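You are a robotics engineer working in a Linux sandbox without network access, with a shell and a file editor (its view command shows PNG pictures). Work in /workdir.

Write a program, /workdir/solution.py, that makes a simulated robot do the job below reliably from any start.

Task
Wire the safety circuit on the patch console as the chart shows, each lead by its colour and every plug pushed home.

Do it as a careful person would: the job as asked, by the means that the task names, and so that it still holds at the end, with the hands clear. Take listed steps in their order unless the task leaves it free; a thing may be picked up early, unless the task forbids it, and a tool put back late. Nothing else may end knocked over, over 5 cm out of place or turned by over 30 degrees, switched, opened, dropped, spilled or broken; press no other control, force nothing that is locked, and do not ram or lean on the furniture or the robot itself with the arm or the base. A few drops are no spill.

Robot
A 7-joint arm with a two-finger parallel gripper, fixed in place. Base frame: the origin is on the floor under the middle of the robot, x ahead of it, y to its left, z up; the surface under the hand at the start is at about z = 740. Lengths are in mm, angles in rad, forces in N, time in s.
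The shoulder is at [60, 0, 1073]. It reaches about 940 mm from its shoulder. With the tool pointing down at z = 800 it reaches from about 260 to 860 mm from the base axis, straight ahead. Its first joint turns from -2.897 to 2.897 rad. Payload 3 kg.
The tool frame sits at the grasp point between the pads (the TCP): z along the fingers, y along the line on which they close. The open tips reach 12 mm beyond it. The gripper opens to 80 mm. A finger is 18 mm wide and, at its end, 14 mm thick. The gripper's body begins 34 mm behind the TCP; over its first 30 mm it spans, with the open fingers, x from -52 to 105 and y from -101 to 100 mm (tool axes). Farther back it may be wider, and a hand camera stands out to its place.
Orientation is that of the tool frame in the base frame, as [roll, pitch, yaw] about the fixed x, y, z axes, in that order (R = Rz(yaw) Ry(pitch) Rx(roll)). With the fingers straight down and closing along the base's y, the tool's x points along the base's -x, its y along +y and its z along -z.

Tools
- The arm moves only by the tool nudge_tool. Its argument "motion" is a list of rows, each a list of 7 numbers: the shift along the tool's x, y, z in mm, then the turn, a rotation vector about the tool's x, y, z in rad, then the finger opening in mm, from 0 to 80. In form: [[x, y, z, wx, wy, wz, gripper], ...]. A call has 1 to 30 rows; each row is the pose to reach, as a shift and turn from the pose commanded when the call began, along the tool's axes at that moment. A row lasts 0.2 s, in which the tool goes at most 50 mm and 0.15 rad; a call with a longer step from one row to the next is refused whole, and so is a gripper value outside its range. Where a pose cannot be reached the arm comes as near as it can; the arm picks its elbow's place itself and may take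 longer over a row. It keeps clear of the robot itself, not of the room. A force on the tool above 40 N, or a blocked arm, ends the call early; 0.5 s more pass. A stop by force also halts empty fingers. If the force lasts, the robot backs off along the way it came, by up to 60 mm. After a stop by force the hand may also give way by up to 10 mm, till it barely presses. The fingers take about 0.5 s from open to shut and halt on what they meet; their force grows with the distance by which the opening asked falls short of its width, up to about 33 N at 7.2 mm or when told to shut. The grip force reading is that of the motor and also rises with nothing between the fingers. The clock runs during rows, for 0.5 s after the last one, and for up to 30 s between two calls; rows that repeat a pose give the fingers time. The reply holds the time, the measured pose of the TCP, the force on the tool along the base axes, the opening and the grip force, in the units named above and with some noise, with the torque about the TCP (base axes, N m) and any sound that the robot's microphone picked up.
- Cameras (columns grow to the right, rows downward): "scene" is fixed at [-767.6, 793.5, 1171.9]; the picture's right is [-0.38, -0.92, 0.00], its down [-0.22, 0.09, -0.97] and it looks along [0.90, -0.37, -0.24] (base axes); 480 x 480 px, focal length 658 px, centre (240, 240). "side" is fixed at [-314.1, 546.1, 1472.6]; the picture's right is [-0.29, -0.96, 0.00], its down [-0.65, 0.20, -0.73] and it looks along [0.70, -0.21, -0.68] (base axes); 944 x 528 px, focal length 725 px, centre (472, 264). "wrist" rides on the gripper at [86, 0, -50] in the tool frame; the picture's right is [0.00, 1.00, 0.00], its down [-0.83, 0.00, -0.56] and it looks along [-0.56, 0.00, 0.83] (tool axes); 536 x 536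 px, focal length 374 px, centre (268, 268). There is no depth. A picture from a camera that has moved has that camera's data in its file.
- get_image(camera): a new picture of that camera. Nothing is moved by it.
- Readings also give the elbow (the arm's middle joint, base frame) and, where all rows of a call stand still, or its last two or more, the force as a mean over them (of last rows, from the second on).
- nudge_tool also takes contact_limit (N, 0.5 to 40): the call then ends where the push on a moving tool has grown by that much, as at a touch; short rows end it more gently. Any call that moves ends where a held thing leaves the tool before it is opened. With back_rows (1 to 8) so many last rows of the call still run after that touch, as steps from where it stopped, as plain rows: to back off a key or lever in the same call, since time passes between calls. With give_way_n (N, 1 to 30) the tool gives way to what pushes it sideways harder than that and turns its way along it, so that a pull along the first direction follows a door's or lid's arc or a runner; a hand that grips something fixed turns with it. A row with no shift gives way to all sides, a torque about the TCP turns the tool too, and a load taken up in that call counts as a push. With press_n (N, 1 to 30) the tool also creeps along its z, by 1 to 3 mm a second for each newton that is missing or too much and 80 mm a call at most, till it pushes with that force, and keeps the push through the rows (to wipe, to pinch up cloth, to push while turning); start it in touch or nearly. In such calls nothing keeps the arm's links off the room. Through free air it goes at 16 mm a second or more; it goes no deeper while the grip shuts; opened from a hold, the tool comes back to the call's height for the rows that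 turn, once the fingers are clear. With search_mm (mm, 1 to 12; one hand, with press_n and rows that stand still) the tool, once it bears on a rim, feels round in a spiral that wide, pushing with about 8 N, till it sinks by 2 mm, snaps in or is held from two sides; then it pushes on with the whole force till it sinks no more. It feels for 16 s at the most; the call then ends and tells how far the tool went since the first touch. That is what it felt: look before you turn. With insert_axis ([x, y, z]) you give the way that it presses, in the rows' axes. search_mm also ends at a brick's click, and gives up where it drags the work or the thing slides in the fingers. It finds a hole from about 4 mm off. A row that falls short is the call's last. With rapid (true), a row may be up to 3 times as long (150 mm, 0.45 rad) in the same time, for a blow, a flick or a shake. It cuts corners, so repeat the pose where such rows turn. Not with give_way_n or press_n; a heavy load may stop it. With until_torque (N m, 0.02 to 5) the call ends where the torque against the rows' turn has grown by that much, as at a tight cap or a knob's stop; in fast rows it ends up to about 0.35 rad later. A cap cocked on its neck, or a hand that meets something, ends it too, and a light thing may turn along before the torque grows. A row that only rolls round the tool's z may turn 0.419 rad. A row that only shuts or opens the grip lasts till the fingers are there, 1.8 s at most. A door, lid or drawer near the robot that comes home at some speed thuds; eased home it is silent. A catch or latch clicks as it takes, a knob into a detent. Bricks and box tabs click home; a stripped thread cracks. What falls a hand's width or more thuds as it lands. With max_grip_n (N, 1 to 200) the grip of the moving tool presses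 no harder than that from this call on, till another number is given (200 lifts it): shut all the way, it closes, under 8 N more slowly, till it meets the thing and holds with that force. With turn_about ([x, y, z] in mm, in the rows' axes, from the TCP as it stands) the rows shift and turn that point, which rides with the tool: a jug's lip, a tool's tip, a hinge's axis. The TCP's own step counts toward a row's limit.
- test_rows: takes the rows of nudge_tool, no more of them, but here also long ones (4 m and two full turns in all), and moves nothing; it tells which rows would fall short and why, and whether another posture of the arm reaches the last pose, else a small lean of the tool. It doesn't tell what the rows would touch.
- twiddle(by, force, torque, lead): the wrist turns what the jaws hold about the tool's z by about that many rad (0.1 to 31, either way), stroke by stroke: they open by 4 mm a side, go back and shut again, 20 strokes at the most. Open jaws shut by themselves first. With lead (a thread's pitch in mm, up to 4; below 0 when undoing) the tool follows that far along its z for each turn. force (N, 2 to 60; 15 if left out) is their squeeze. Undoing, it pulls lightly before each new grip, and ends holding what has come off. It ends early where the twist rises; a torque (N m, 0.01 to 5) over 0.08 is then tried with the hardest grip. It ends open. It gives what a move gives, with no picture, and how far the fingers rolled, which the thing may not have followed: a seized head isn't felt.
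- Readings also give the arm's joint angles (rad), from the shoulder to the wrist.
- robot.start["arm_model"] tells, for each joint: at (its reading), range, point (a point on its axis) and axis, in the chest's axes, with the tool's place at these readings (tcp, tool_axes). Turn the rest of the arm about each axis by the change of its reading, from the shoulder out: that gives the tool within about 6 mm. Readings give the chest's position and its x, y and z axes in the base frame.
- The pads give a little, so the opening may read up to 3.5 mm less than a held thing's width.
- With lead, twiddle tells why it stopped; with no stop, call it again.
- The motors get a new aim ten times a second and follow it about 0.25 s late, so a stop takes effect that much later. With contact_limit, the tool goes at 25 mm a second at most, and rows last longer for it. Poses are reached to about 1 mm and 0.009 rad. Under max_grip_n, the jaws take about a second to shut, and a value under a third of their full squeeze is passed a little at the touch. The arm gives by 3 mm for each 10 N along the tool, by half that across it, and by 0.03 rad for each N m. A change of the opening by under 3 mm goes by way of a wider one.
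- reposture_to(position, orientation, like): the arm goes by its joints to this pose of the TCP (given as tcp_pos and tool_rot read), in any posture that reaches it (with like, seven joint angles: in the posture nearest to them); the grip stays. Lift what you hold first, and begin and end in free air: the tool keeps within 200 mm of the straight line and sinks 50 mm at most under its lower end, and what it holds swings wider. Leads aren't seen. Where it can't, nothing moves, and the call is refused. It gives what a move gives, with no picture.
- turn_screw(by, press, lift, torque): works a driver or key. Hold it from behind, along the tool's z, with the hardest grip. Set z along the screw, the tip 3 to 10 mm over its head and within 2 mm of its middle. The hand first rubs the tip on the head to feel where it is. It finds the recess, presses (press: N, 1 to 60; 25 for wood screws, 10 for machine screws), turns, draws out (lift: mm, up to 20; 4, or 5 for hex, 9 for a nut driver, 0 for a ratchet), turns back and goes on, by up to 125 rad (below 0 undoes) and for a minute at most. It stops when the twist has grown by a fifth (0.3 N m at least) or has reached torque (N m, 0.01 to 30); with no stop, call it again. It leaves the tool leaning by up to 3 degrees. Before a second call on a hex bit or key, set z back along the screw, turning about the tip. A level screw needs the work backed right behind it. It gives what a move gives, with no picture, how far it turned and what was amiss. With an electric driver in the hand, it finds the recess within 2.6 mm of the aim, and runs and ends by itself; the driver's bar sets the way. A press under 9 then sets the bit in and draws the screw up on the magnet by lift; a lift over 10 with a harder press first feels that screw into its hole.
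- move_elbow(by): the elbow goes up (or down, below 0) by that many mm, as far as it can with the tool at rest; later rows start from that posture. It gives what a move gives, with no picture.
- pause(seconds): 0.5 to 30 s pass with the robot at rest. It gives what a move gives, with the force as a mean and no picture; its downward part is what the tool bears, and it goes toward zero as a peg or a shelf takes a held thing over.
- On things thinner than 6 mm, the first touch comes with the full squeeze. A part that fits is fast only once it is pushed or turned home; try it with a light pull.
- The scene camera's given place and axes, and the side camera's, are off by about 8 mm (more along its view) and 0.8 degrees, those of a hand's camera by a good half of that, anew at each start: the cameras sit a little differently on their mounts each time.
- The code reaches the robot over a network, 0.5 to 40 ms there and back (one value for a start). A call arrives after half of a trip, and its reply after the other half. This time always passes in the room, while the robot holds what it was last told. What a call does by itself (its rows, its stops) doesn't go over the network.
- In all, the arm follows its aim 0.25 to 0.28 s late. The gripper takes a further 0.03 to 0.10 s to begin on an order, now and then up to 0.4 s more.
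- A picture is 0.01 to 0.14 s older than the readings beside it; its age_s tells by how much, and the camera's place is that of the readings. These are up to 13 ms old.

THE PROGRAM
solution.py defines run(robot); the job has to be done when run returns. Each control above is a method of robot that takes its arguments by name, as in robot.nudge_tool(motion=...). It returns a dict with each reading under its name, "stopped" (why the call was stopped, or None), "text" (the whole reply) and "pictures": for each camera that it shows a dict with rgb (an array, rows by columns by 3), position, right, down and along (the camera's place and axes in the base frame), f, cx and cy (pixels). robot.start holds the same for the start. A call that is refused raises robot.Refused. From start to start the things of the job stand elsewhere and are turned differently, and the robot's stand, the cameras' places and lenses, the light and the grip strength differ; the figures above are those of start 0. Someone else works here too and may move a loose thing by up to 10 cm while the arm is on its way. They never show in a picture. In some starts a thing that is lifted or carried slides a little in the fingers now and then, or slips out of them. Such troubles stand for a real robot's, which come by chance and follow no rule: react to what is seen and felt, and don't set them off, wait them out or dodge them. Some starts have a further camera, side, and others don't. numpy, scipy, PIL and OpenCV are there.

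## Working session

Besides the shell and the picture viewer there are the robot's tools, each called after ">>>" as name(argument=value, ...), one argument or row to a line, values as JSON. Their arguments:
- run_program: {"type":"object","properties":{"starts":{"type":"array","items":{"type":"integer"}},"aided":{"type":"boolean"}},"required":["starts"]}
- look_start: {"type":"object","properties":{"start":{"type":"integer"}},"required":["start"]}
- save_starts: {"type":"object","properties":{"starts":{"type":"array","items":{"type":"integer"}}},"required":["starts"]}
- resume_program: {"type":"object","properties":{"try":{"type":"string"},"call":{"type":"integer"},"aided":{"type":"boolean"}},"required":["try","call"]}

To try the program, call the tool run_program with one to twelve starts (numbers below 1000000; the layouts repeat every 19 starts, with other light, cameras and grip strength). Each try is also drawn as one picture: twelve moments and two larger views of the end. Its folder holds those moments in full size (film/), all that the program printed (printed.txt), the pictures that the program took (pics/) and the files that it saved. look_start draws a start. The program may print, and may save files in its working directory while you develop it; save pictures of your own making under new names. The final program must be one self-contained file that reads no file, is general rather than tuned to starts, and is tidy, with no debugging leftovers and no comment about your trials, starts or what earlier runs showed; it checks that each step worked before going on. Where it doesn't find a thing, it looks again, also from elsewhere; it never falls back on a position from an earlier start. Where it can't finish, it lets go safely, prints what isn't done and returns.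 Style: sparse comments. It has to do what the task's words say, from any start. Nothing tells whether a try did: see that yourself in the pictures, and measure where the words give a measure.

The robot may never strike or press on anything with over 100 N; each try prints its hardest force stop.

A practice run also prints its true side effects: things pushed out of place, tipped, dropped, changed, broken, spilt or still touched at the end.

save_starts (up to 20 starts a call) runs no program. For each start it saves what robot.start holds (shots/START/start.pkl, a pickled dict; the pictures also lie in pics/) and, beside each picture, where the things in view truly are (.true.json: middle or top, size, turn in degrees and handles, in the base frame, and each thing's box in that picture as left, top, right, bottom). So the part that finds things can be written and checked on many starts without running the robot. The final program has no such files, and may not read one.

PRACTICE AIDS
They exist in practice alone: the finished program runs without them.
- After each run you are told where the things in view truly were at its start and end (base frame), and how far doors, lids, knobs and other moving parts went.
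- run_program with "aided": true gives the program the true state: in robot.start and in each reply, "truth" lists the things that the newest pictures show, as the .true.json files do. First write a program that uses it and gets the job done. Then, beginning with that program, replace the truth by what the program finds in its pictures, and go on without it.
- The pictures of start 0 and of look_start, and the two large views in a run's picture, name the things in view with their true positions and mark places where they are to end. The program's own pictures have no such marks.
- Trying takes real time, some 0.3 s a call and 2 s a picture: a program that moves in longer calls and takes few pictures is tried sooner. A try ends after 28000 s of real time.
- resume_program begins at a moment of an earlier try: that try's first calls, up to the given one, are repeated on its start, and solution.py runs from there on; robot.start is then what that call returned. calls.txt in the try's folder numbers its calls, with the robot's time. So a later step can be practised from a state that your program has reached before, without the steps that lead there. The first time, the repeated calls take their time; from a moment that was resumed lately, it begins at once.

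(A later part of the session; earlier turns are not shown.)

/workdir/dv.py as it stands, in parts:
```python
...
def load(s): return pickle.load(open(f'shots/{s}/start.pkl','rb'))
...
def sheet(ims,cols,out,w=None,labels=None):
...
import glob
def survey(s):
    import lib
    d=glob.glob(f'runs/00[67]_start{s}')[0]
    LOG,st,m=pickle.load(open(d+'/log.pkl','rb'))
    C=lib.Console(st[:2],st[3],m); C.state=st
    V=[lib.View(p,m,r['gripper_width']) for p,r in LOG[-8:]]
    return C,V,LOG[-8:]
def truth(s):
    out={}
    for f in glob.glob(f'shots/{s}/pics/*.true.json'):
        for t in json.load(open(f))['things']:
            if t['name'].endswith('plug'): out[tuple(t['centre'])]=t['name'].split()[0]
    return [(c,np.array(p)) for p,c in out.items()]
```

View /workdir/view/a.png

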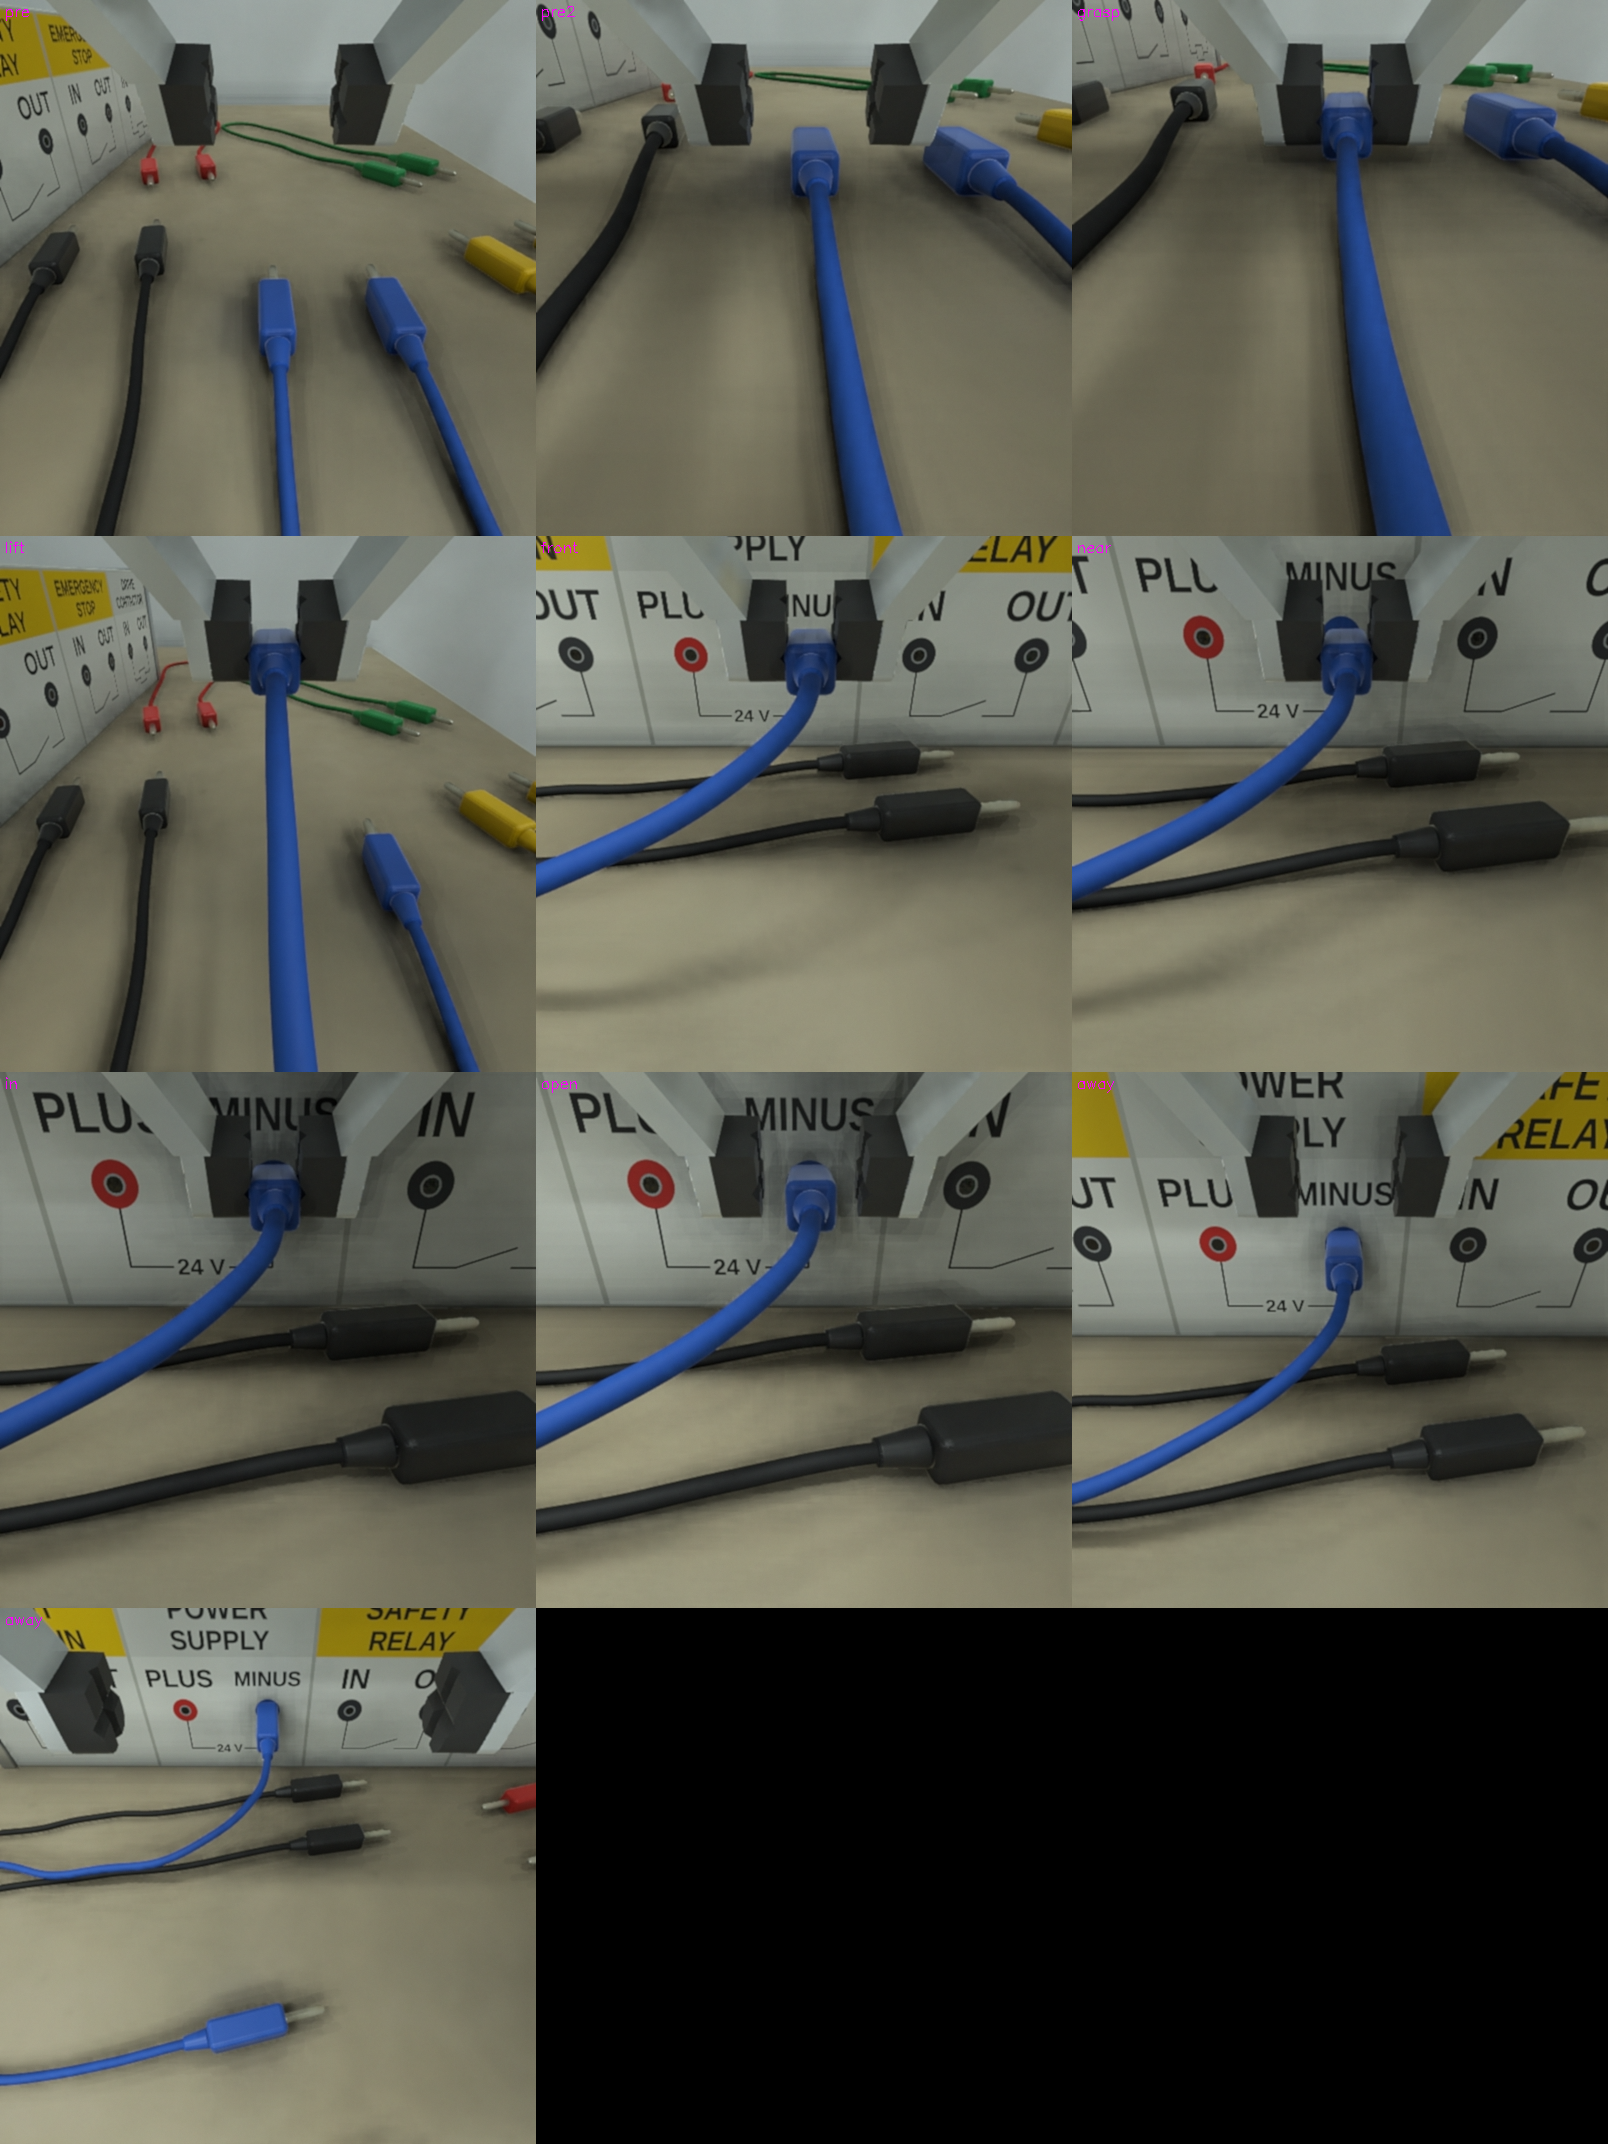

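```bash
cd /workdir && mkdir -p old && cp -r src old/src1 && cp lib.py old/lib1.py && rm src/* && cat > src/00_head.py <<'E'
"""Wire the patch console as its chart shows.

Lengths are in mm and angles in rad. Once the console is found, all places are in its frame:
the origin is on the table under the middle of the face, x runs into the face, y left, z up.
"""
import itertools
from dataclasses import dataclass

import cv2
import numpy as np
from scipy import ndimage
from scipy.optimize import least_squares, minimize
from scipy.spatial.transform import Rotation

rad = np.radians
norm = np.linalg.norm
AHEAD, LEFT, UP = np.eye(3)

COLOURS = ("red", "yellow", "green", "black", "blue")
TABLE_Z, TABLE_DEPTH, TABLE_HALF = 740.0, 292.0, 480.0
CONSOLE_HALF, CONSOLE_DEPTH, CONSOLE_TOP = 256.0, 90.0, 104.0
PITCH, SOCKET_Z, RING, RING_Z = 48.0, 42.0, 7.0, 41.4
SOCKETS = np.array([[0.0, (4.5 - i) * PITCH, SOCKET_Z] for i in range(10)])
RINGS = SOCKETS + (RING_Z - SOCKET_Z) * UP
# A plug's own frame has its origin in the middle of the body and x along the pin.
BODY_HALF, BODY_SIDE, PIN, SLEEVE = 15.0, 6.0, 18.0, 11.0


def wrap(angle):
    return (angle + np.pi) % (2 * np.pi) - np.pi


def heading(yaw):
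    return np.stack([np.cos(yaw), np.sin(yaw), np.zeros_like(yaw, float)], -1)


def azimuth(v):
    return np.arctan2(v[..., 1], v[..., 0])


def turn(vector):
    return cv2.Rodrigues(np.asarray(vector, float))[0]


def turn_vector(matrix):
    return Rotation.from_matrix(matrix).as_rotvec()


def hand(yaw, tilt):
    """Tool axes with the camera behind and the fingers leaning forward, towards yaw."""
    z = heading(yaw) * np.sin(tilt) - UP * np.cos(tilt)
    x = -heading(yaw) * np.cos(tilt) - UP * np.sin(tilt)
    return np.column_stack([x, heading(yaw + np.pi / 2), z])


def at_height(place, z):
    return np.array([place[0], place[1], z], float)


def lattice(xs, ys, zs=(0.0,)):
    return np.stack(np.meshgrid(xs, ys, zs, indexing="ij"), -1).reshape(-1, 3).astype(float)


def disc(radius):
    size = 2 * max(1, int(round(radius))) + 1
    return cv2.getStructuringElement(cv2.MORPH_ELLIPSE, (size, size))


E
cat > src/10_view.py <<'E'
class Frame:
    """The console's place and yaw in the base frame, and the error of the hand camera's mount."""

    def __init__(self, state=(0, 0, TABLE_Z, 0, 0, 0, 0, 0, 0, 0)):
        self.set(state)

    def set(self, state):
        self.state = np.array(state, float)
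        self.origin, self.yaw = self.state[:3], self.state[3]
        self.axes = turn(self.yaw * UP)
        self.camera_shift, self.camera_turn = self.state[4:7], turn(self.state[7:])

    def base(self, points):
        return self.origin + points @ self.axes.T

    def local(self, points):
        return (points - self.origin) @ self.axes


class View:
    """A picture of the hand camera."""

    def __init__(self, picture, frame):
        self.rgb = np.ascontiguousarray(picture["rgb"])
        self.given_place = np.array(picture["position"], float)
        axes = np.column_stack([picture["right"], picture["down"], picture["along"]])
        self.given_axes = Rotation.from_matrix(axes).as_matrix()
        self.f = float(picture["f"])
        self.centre = np.array([picture["cx"], picture["cy"]]) - 0.5
        self.size = np.array(self.rgb.shape[1::-1])
        self.frame = frame

    def pose(self, frame=None):
        frame = frame or self.frame
        place = frame.local(self.given_place + self.given_axes @ frame.camera_shift)
        return place, frame.axes.T @ self.given_axes @ frame.camera_turn

    def project(self, points, frame=None):
        place, axes = self.pose(frame)
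        q = (points - place) @ axes
        return q[..., :2] / np.maximum(q[..., 2:], 1e-3) * self.f + self.centre

    def rays(self, pixels):
        flat = (np.asarray(pixels, float) - self.centre) / self.f
        return np.concatenate([flat, np.ones_like(flat[..., :1])], -1) @ self.pose()[1].T

    def shows(self, points):
        """Which points lie in the picture, and not behind the wide open fingers."""
        pixels = self.project(points)
        u, v = np.moveaxis((pixels - self.centre) / self.f, -1, 0)
        inside = np.all((pixels >= 2) & (pixels <= self.size - 3), -1)
        return inside & ((v < 0.25) | (abs(u) < 0.33))

    def sample(self, points):
        pixels = np.clip(self.project(points), -9, 9999).astype(np.float32)
        return cv2.remap(self.rgb, pixels[..., 0], pixels[..., 1], cv2.INTER_LINEAR)


E
cat > src/20_console.py <<'E'
def round_spots(view, contrast, thinnest):
    """Centre pixel and the two half axes of each compact spot of ink."""
    grey = view.rgb.min(2)
    paper = cv2.morphologyEx(grey, cv2.MORPH_CLOSE, disc(14))
    ink = cv2.morphologyEx((grey < contrast * paper).astype(np.uint8), cv2.MORPH_OPEN, disc(thinnest))
    for outline in cv2.findContours(ink, cv2.RETR_EXTERNAL, cv2.CHAIN_APPROX_NONE)[0]:
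        m = cv2.moments(outline)
        if m["m00"] >= max(6, 0.82 * cv2.contourArea(cv2.convexHull(outline))):
            spread = np.linalg.eigvalsh([[m["mu20"], m["mu11"]], [m["mu11"], m["mu02"]]]) / m["m00"]
            yield np.array([m["m10"], m["m01"]]) / m["m00"], 2 * np.sqrt(np.maximum(spread, 0)) + 0.5


def socket_row(view):
    """The longest evenly spaced row of rings: count, span in pitches, middle, yaw into the face."""
    camera, spots = view.pose()[0], []
    for pixel, half_axes in round_spots(view, 0.62, 1):
        ray = view.rays(pixel)
        depth = (RING_Z - camera[2]) / min(ray[2], -1e-3)
        short, long = half_axes * depth / view.f
        if 0.7 * RING < long < 1.5 * RING and short > 0.35 * RING:
            spots.append(camera + ray * depth)
    best = (0, 0, None, None)
    for a, b in itertools.combinations(spots, 2):
        steps = round(norm(b - a) / PITCH)
        if not 3 <= steps < len(RINGS) or abs(norm(b - a) / steps / PITCH - 1) > 0.035:
            continue
        marks = np.linspace(a, b, steps + 1)
        count = int((norm(marks[:, None] - spots, axis=2).min(1) < 4).sum())
        if count > best[0]:
            facing = np.cross(UP, b - a)
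            best = (count, steps, (a + b) / 2, azimuth(facing * np.sign(facing @ (a - camera))))
    return best


def peak(scores):
    """Column and row of the highest score to a fraction of a pixel, or None on the border."""
    y, x = np.unravel_index(scores.argmax(), scores.shape)
    if not (0 < y < scores.shape[0] - 1 and 0 < x < scores.shape[1] - 1):
        return None
    offsets = [(a - c) / (2 * (a - 2 * b + c) - 1e-9) for a, b, c in (scores[y, x - 1:x + 2], scores[y - 1:y + 2, x])]
    return np.array([x, y]) + offsets


def find_ring(view, ring, reach, step=0.25):
    """The pixel of a socket's ring, looked for within reach of its expected place."""
    g = np.arange(-9 - reach, 9 + reach + step / 2, step)
    patch = ring + g[None, :, None] * LEFT + g[:, None, None] * UP
    if not view.shows(patch[::len(g) - 1, ::len(g) - 1]).all():
        return None
    g = np.arange(-9, 9 + step / 2, step)
    r = np.hypot(g[None], g[:, None])
    template = np.clip((r - RING) * 1.5 + 0.5, 0, 1) + 0.35 * np.exp(-((r - 2.7) / 0.7) ** 2)
    grey = view.sample(patch).min(2).astype(np.float32)
    scores = cv2.matchTemplate(grey, template.astype(np.float32), cv2.TM_CCOEFF_NORMED)
    at = peak(scores)
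    if at is None or scores.max() < 0.82:
        return None
    return view.project(ring + np.array([0, *(at * step - reach)]))


def calibrate(frame, views):
    """Fit the frame to the rings in the views; True if enough of them were seen and agree."""
    def misses(state):
        trial = Frame(state)
        rows = [(state[2:3] - TABLE_Z) / 0.5, state[4:7] / 4.0, state[7:] / 0.01]
        for view, rings, pixels in sightings:
            miss = view.project(rings, trial) - pixels
            rows += [miss.mean(0) / 0.35, (miss - miss.mean(0)).ravel() / 0.2]
        return np.concatenate(rows)

    for reach in (18, 10, 4, 2):
        sightings = []
        for view in views:
            found = [(ring, find_ring(view, ring, reach)) for ring in RINGS]
            found = [(ring, pixel) for ring, pixel in found if pixel is not None]
            if found:
                sightings.append((view, *map(np.array, zip(*found))))
        fit = least_squares(misses, frame.state, loss="soft_l1", x_scale="jac")
        frame.set(fit.x)
    seen = {tuple(ring) for _, rings, _ in sightings for ring in rings}
    return len(sightings) >= 4 and len(seen) == len(RINGS) and np.median(abs(fit.fun)) < 1


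# The leads' hues, in a picture that has been divided by the table's colour.
HUES = {"red": (0.68, -0.37, -0.31), "yellow": (0.32, 0.20, -0.52),
        "green": (-0.37, 0.34, 0.03), "blue": (-0.49, -0.20, 0.69)}


def colour_scores(ratio, ground):
    """For each colour, about 1 where the picture has it and 0 on a ground of the given brightness."""
    level = ratio.mean(-1)
    chroma = (ratio - level[..., None]) / (level[..., None] + 0.1)
    scores = {}
    for colour, hue in HUES.items():
        along = chroma @ hue / norm(hue)
        across = np.sqrt(np.maximum((chroma ** 2).sum(-1) - along ** 2, 0))
        scores[colour] = np.clip((along - 0.6 * across) / (0.9 * norm(hue)), 0, 1)
    darkness = (0.88 - ratio[..., :2].mean(-1) / ground) / 0.5
    scores["black"] = np.clip(darkness - 2.5 * np.maximum(norm(chroma, axis=-1) - 0.2, 0), 0, 1)
    return scores


def read_chart(view):
    """The colours of the chart's ten terminal dots from left to right, or None."""
    count = len(SOCKETS)
    spots = np.array([pixel for pixel, (short, long) in round_spots(view, 0.72, 2)
                      if long < 12 and long < 1.9 * short]).reshape(-1, 2)
    smooth = cv2.blur(view.rgb, (3, 3)).astype(float)
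    paper = cv2.dilate(smooth, disc(9))
    even = np.linspace(0, 1, count)
    for a, b in itertools.permutations(spots, 2):
        if view.rays(a)[1] - view.rays(b)[1] < 0.25 or abs(a[1] - b[1]) > 0.5 * abs(a[0] - b[0]):
            continue
        for skew in np.linspace(-0.4, 0.4, 17):
            marks = a + np.outer(even * (1 + skew) / (1 + skew * even), b - a)
            gaps = norm(marks[:, None] - spots, axis=2)
            if gaps.min(1).max() < 0.008 * norm(b - a) + 1:
                u, v = spots[gaps.argmin(1)].round().astype(int).T
                scores = colour_scores(smooth[v, u] / paper[v, u], 1.0)
                colours = [max(COLOURS, key=lambda c: scores[c][i]) for i in range(count)]
                if sorted(colours) == sorted(2 * COLOURS):
                    return colours
    return None


E
cat > src/30_table.py <<'E'
@dataclass
class Plug:
    colour: str
    place: np.ndarray
    yaw: float
    score: float = 1.0

    def point(self, along):
        return self.place + along * heading(self.yaw)


def on_table(points):
    x, y = points[..., 0], abs(points[..., 1])
    return (x > -TABLE_DEPTH) & (y < TABLE_HALF) & ((x < -1) | (y > CONSOLE_HALF + 25))


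def plug_pattern():
    """Points round a plug seen from above, weighted by whether they should have its colour."""
    parts = [(lattice(np.arange(-13, 14, 2), np.arange(-4.5, 5, 1.5)), 0.50),
             (lattice(np.arange(-32, -16, 2), (-1, 0, 1)), 0.13),
             (lattice(np.arange(-13, 14, 2), (-10, 10)), -0.12),
             (lattice(np.arange(-27, -18, 2), (-6, 6)), -0.08),
             (lattice(np.arange(18, 29, 2), (-3, 0, 3)), -0.17)]
    weights = [np.full(len(points), share / len(points)) for points, share in parts]
    return np.concatenate([points for points, _ in parts]), np.concatenate(weights)


class TableMap:
    """The table from above, one cell to the mm, put together from views."""

    LOW = np.array([-TABLE_DEPTH - 20, -TABLE_HALF])
    PATTERN, WEIGHTS = plug_pattern()

    def __init__(self, views):
        xs, ys = np.arange(self.LOW[0], 60), np.arange(self.LOW[1], TABLE_HALF)
        grid = lattice(xs, ys, (4,)).reshape(len(xs), len(ys), 3)
        self.rgb = np.zeros(grid.shape, np.uint8)
        nearest = np.full(grid.shape[:2], np.inf)
        for view in views:
            far = norm((grid - view.pose()[0]) * (1, 1, 0.7), axis=2)
            better = view.shows(grid) & on_table(grid) & (far < nearest)
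            self.rgb[better], nearest[better] = view.sample(grid)[better], far[better]
        self.seen = np.isfinite(nearest)
        self.tint = np.median(self.rgb[self.seen], 0) if self.seen.any() else np.ones(3)
        filled = ndimage.distance_transform_edt(~self.seen, return_distances=False, return_indices=True)
        ratio = self.rgb[tuple(filled)] / self.tint
        level = np.clip(ratio[..., :2].mean(-1) * 100, 0, 255).astype(np.uint8)
        ground = np.maximum(cv2.medianBlur(level, 61), 45) / 100
        self.scores = {c: s * self.seen for c, s in colour_scores(ratio, ground).items()}
        self.taken = np.max(list(self.scores.values()), 0)

    def read(self, image, points):
        cells = np.moveaxis(points[..., :2] - self.LOW, -1, 0)
        return ndimage.map_coordinates(image, cells, order=1)

    def evidence(self, colour):
        """1 on the colour, -1 on bare table, 0 where something else may hide it."""
        own = np.clip(2.5 * self.scores[colour] - 0.5, 0, 1)
        return own - self.seen * (1 - np.clip(2.5 * self.taken - 0.5, 0, 1))

    def plugs(self, colour):
        """The plugs of a colour that lie on the table, the clearest first."""
        evidence = self.evidence(colour)
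        thick = cv2.filter2D((evidence > 0.3).astype(np.float32), -1, disc(6) / disc(6).sum())
        seeds = np.argwhere(thick[::2, ::2] > 0.6) * 2 + self.LOW
        if not len(seeds):
            return []
        seeds = np.column_stack([seeds, np.full(len(seeds), BODY_SIDE)])

        def match(places, yaw):
            return self.read(evidence, places[..., None, :] + self.PATTERN @ turn(yaw * UP).T) @ self.WEIGHTS

        yaws = rad(np.arange(0, 360, 10))
        fits = np.array([match(seeds, yaw) for yaw in yaws])
        found = []
        while fits.max() > 0.5 and len(found) < 4:
            k, i = np.unravel_index(fits.argmax(), fits.shape)
            x, y, yaw = descend(lambda p: -match(at_height(p, 0), p[2]), [*seeds[i, :2], yaws[k]], (1, 1, 0.08))
            plug = Plug(colour, np.array([x, y, BODY_SIDE]), wrap(yaw))
            plug.score = float(match(plug.place, yaw))
            found.append(plug)
            along, across, _ = abs((seeds - plug.place) @ turn(yaw * UP)).T
            fits[:, ((along < 25) & (across < 9)) | (np.arange(len(seeds)) == i)] = 0
        return sorted(found, key=lambda p: -p.score)

    def cable(self, plug, length=420, step=4.0, beam=60):
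        """Points along the plug's cable, from the end of its sleeve as far as it can be followed."""
        evidence = cv2.GaussianBlur(self.evidence(plug.colour), (0, 0), 1.0)
        bends = rad(np.arange(-24, 25, 6))
        paths = plug.point(-BODY_HALF - SLEEVE)[None, None]
        yaws, totals = np.array([plug.yaw + np.pi]), np.zeros(1)
        best, best_total = paths[0], 0.0
        for _ in range(int(length / step)):
            new_yaws = (yaws[:, None] + bends).ravel()
            parents = np.repeat(np.arange(len(yaws)), len(bends))
            tips = paths[parents, -1] + step * heading(new_yaws)
            gains = self.read(evidence, tips) - 0.1 - 3 * np.tile(bends, len(yaws)) ** 2
            order = np.argsort(-(totals[parents] + gains))
            cells = np.column_stack([tips[order, :2] / 1.5, new_yaws[order] / 0.2]).round()
            keep = order[np.sort(np.unique(cells, axis=0, return_index=True)[1])][:beam]
            paths = np.concatenate([paths[parents[keep]], tips[keep, None]], 1)
            yaws, totals = new_yaws[keep], totals[parents[keep]] + gains[keep]
            if totals[0] > best_total:
                best, best_total = paths[0], totals[0]
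            elif totals[0] < best_total - 5:
                break
        return best * (1, 1, 0)


def descend(cost, start, steps):
    """A local minimum of the cost."""
    simplex = np.vstack([np.zeros(len(steps)), np.eye(len(steps))])
    start, steps = np.asarray(start, float), np.asarray(steps, float)
    options = {"initial_simplex": simplex, "xatol": 0.03, "fatol": np.inf, "maxfev": 300}
    found = minimize(lambda x: cost(start + x * steps), simplex[0], method="Nelder-Mead", options=options)
    return start + found.x * steps


def plug_solids():
    """Corner points of the body, with its rounded edges, and of the sleeve."""
    signs = lattice((-1, 1), (-1, 1), (-1, 1))
    half = np.array([BODY_HALF, BODY_SIDE, BODY_SIDE])
    body = np.concatenate([signs * (half - 1.1 * (1 - axis)) for axis in np.eye(3)])
    ring = np.roll(heading(rad(np.arange(0, 360, 45))), 1, axis=1)
    sleeve = np.concatenate([4.2 * ring - BODY_HALF * AHEAD, 2.8 * ring - (BODY_HALF + SLEEVE) * AHEAD])
    return body, sleeve


class Outline:
    """Matches a plug's outline to the part of a view round its expected place."""

    SOLIDS, ZOOM = plug_solids(), 3

    def __init__(self, view, colour, place, tint):
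        self.view = view
        reach = 45 * view.f / norm(place - view.pose()[0])
        self.corner = np.clip(view.project(place) - reach, 0, view.size - 9).astype(int)
        (u, v), size = self.corner, int(2 * reach)
        ratio = cv2.resize(view.rgb[v:v + size, u:u + size], None, fx=self.ZOOM, fy=self.ZOOM) / tint
        scores = colour_scores(ratio, np.percentile(ratio[..., :2].mean(-1), 55))
        own, taken = (np.clip(2.5 * s - 0.7, 0, 1) for s in (scores[colour], np.max(list(scores.values()), 0)))
        self.evidence = (own - (1 - taken) - 0.1 * (taken - own)).astype(np.float32)

    def mask(self, place, axes):
        mask = np.zeros(self.evidence.shape, np.uint8)
        for solid in self.SOLIDS:
            pixels = (self.view.project(place + solid @ axes.T) - self.corner + 0.5) * self.ZOOM - 0.5
            hull = cv2.convexHull(np.clip(pixels * 16, -1e5, 1e5).round().astype(np.int32))
            cv2.fillConvexPoly(mask, hull, 1, shift=4)
        return mask

    def match(self, place, axes):
        """The evidence inside the outline: its sum and its mean."""
        mask = self.mask(place, axes)
        mean = cv2.mean(self.evidence, mask)[0]
        return mean * cv2.countNonZero(mask), mean


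def refine_plug(view, plug, tint):
    """The plug as a close view shows it."""
    outline = Outline(view, plug.colour, plug.place, tint)

    def match(p):
        return outline.match(at_height(p, BODY_SIDE), turn(p[2] * UP))

    pose = [*plug.place[:2], plug.yaw]
    for size in (3, 1):
        pose = descend(lambda p: -match(p)[0], pose, size * np.array([1, 1, 0.05]))
    return Plug(plug.colour, at_height(pose, BODY_SIDE), wrap(pose[2]), match(pose)[1])


E
cat src/[0-3]*.py > lib.py
python - <<'E'
import re
s=open('/workdir/dv.py').read()
i=s.index('def survey'); j=s.index('def truth')
s=s[:i]+'''def survey(s):
    import lib
    d=glob.glob(f'runs/00[67]_start{s}')[0]
    LOG,st,m=pickle.load(open(d+'/log.pkl','rb'))
    F=lib.Frame(np.concatenate([st,m]))
    return F,[lib.View(p,F) for p,r in LOG[-8:]]
def show_map(M,plugs=(),cables=(),k=1.3,marks=()):
    import lib
    im=np.ascontiguousarray(np.clip(M.rgb*k,0,255).astype(np.uint8)[::-1,::-1])
    H,W=im.shape[:2]
    P=lambda p:(int(round(W-1-(p[1]-M.LOW[1]))),int(round(H-1-(p[0]-M.LOW[0]))))
    for c in cables:
        for p in c[::2]: cv2.circle(im,P(p),1,(255,255,255),-1)
    for p in plugs:
        R=lib.turn(p.yaw*lib.UP); q=p.place+np.array([[15,6,0],[33,0,0],[15,-6,0],[-15,-6,0],[-15,6,0]])@R.T
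        cv2.polylines(im,[np.array([P(x) for x in q])],True,(255,0,255),1)
        cv2.putText(im,f'{p.score:.2f}',P(p.place+[10,10,0]),0,0.4,(0,255,255),1)
    for a,b in marks: cv2.arrowedLine(im,P(a),P(b),(255,128,0),1,tipLength=0.1)
    return im
'''+s[j:]
open('/workdir/dv.py','w').write(s)
E
cat > v5.py <<'E'
from dv import *
from lib import *
import time
np.set_printoptions(precision=2,suppress=True,linewidth=200)
ims=[]
for s in range(19):
    F,V=survey(s); T=truth(s)
    t=time.time(); F.set(np.concatenate([F.state[:4]+[6,-5,0,0.01],np.zeros(6)])); ok=calibrate(F,V[:7]); t1=time.time()-t
    ch=read_chart(V[0])
    t=time.time(); M=TableMap(V[4:7]); P=[p for c in COLOURS for p in M.plugs(c)]; t2=time.time()-t
    t=time.time(); CB=[M.cable(p) for p in P]; t3=time.time()-t
    err=[min(norm(F.base(p.point(3.5))[:2]-q[:2]) for c,q in T if c==p.colour) for p in P]
    print(s,ok,F.state[:3],ch and ''.join(c[0] if c!='black' else 'k' for c in ch),len(P),'score',np.array(sorted(p.score for p in P)[:3]),'err',np.array(sorted(err)[-3:]),'len',sorted(len(c)*4 for c in CB)[:4],f'{t1:.1f} {t2:.1f} {t3:.1f}')
    ims.append(show_map(M,P,CB))
sheet([ims[i] for i in (1,2,10,11,13,16,17,9)],2,'view/a.png',labels=(1,2,10,11,13,16,17,9))
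E
python v5.py
```

```text
0 True [409.15 415.41 739.94] ygrbgkrykb 14 score [0.69 0.7  0.71] err [16.18 16.96 21.75] len [4, 4, 8, 8] 0.4 0.5 0.5
1 True [513.46 522.03 739.92] ygrbgkrykb 15 score [0.56 0.56 0.68] err [ 22.72  24.19 116.48] len [4, 4, 8, 8] 0.4 0.6 0.5
2 True [477.81 556.94 740.14] ygrbgkrykb 16 score [0.64 0.65 0.65] err [ 23.24 249.67 259.36] len [4, 8, 8, 8] 0.4 0.5 0.5
3 True [581.66 106.01 739.95] ygrbgkrykb 16 score [0.61 0.68 0.69] err [ 23.16  23.92 294.43] len [4, 8, 8, 8] 0.4 0.5 0.5
4 True [408.75 556.97 739.78] ygrbgkrykb 15 score [0.61 0.63 0.66] err [ 28.6  196.3  203.21] len [8, 8, 16, 88] 0.3 0.5 0.5
5 True [514.65 520.15 739.95] ygrbgkrykb 16 score [0.69 0.69 0.7 ] err [21.52 23.36 24.05] len [8, 8, 8, 8] 0.3 0.5 0.4
6 True [443.84 521.91 740.05] ygrbgkrykb 15 score [0.61 0.66 0.68] err [ 24.39  70.33 236.49] len [8, 8, 8, 236] 0.3 0.5 0.5
7 True [583.42 520.36 740.14] ygrbgkrykb 16 score [0.56 0.59 0.62] err [ 29.4  29.4 240.8] len [4, 4, 8, 16] 0.4 0.5 0.5
8 True [549.59 557.29 739.96] ygrbgkrykb 15 score [0.61 0.68 0.7 ] err [24.06 24.4  87.18] len [4, 8, 8, 8] 0.4 0.5 0.5
9 True [513.22 449.47 739.84] ygrbgkrykb 17 score [0.6  0.63 0.63] err [ 25.16 155.21 176.48] len [4, 8, 8, 8] 0.3 0.6 0.6
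10 True [514.62 520.07 740.  ] ygrbgkrykb 14 score [0.68 0.68 0.7 ] err [11.4  21.2  22.73] len [4, 8, 8, 424] 0.3 0.5 0.5
11 True [580.75 105.27 739.95] ygrbgkrykb 14 score [0.56 0.59 0.7 ] err [ 23.15 217.3  238.51] len [8, 8, 8, 8] 0.4 0.5 0.5
12 True [408.53 414.28 740.01] ygrbgkrykb 15 score [0.67 0.7  0.7 ] err [15.35 16.8  21.32] len [4, 4, 4, 4] 0.4 0.6 0.6
13 True [549.36 555.58 740.15] ygrbgkrykb 14 score [0.58 0.7  0.71] err [ 22.08  23.42 203.75] len [8, 8, 8, 12] 0.4 0.5 0.5
14 True [408.66 415.84 740.15] ygrbgkrykb 13 score [0.7  0.72 0.76] err [12.07 13.81 23.64] len [4, 4, 8, 424] 0.4 0.6 0.5
15 True [373.19 520.89 740.  ] ygrbgkrykb 14 score [0.66 0.69 0.69] err [13.42 19.98 24.34] len [4, 4, 12, 12] 0.3 0.5 0.5
16 True [549.41 555.76 740.46] ygrbgkrykb 15 score [0.58 0.68 0.71] err [ 15.66  16.83 222.59] len [4, 4, 4, 4] 0.4 0.6 0.5
17 True [478.69 555.38 739.9 ] ygrbgkrykb 14 score [0.59 0.67 0.69] err [ 22.85 129.97 262.58] len [4, 8, 8, 72] 0.4 0.5 0.5
18 True [581.27 103.87 739.95] ygrbgkrykb 17 score [0.53 0.6  0.6 ] err [ 80.99 201.06 260.77] len [4, 4, 8, 8] 0.4 0.5 0.6
```

View /workdir/view/a.png

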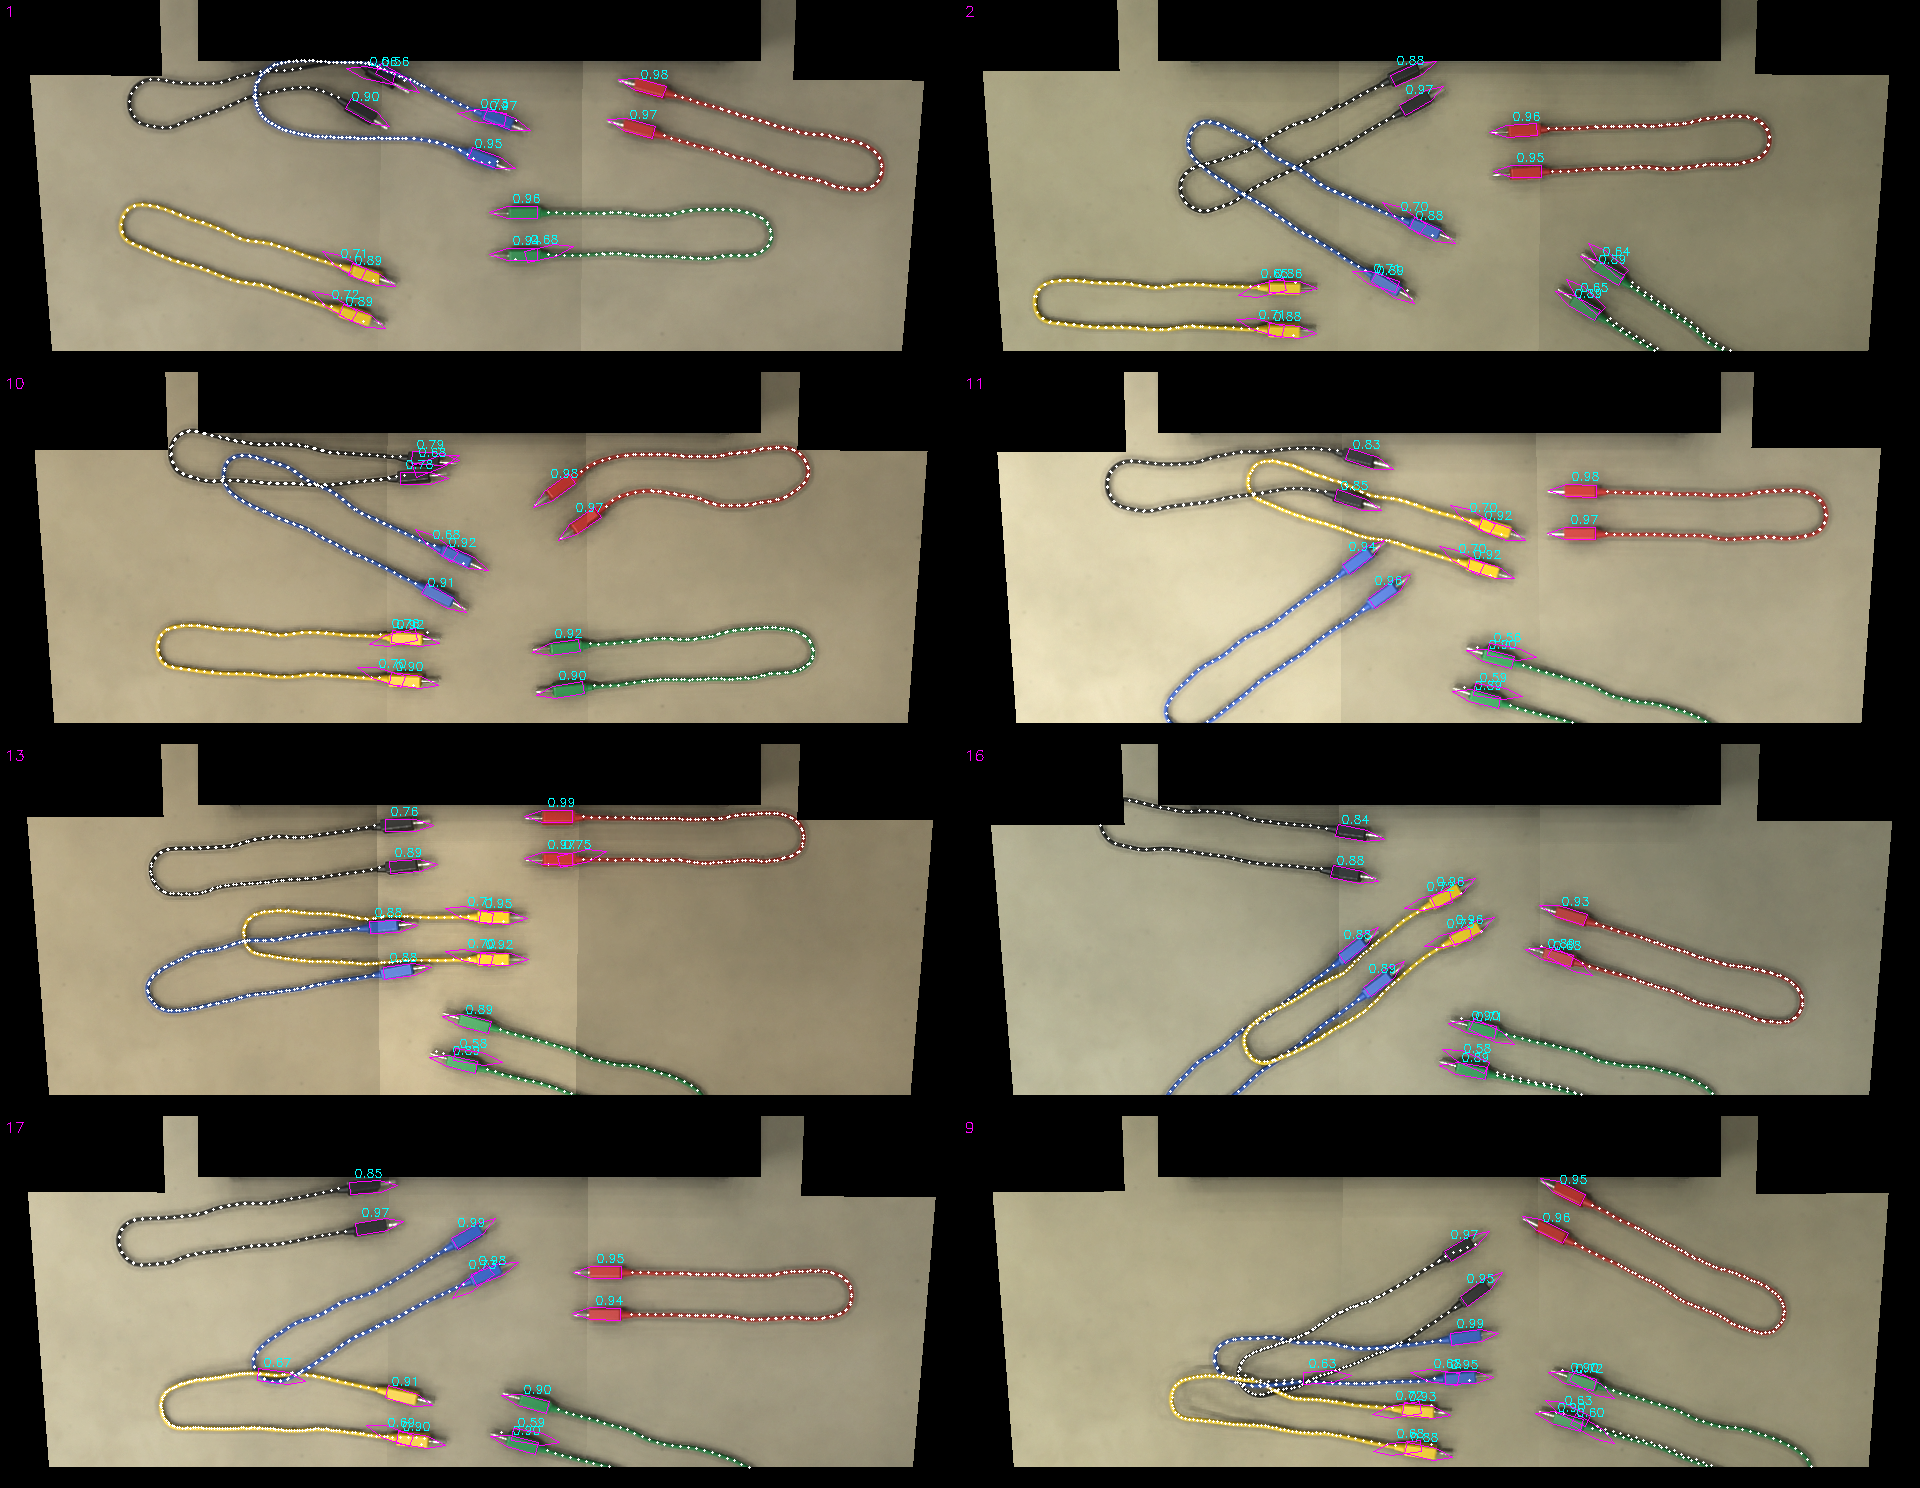

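```bash
cd /workdir && cat > v6.py <<'E'
from dv import *
from lib import *
ims=[]
for s,(y0,y1) in [(1,(250,570)),(10,(250,570)),(9,(180,500)),(5,(250,570))]:
    F,V=survey(s); calibrate(F,V[:7]); M=TableMap(V[4:7])
    f=lambda a:a[::-1,::-1][50:330,y0:y1]
    g=lambda a:np.repeat(np.clip(a*255,0,255).astype(np.uint8)[...,None],3,2)
    ims+=[f(M.rgb),f(g(M.scores['black'])),f(g(np.max([M.scores[c] for c in HUES],0)))]
sheet(ims,3,'view/a.png',w=560)
E
python v6.py
```

```text
(no output)
```

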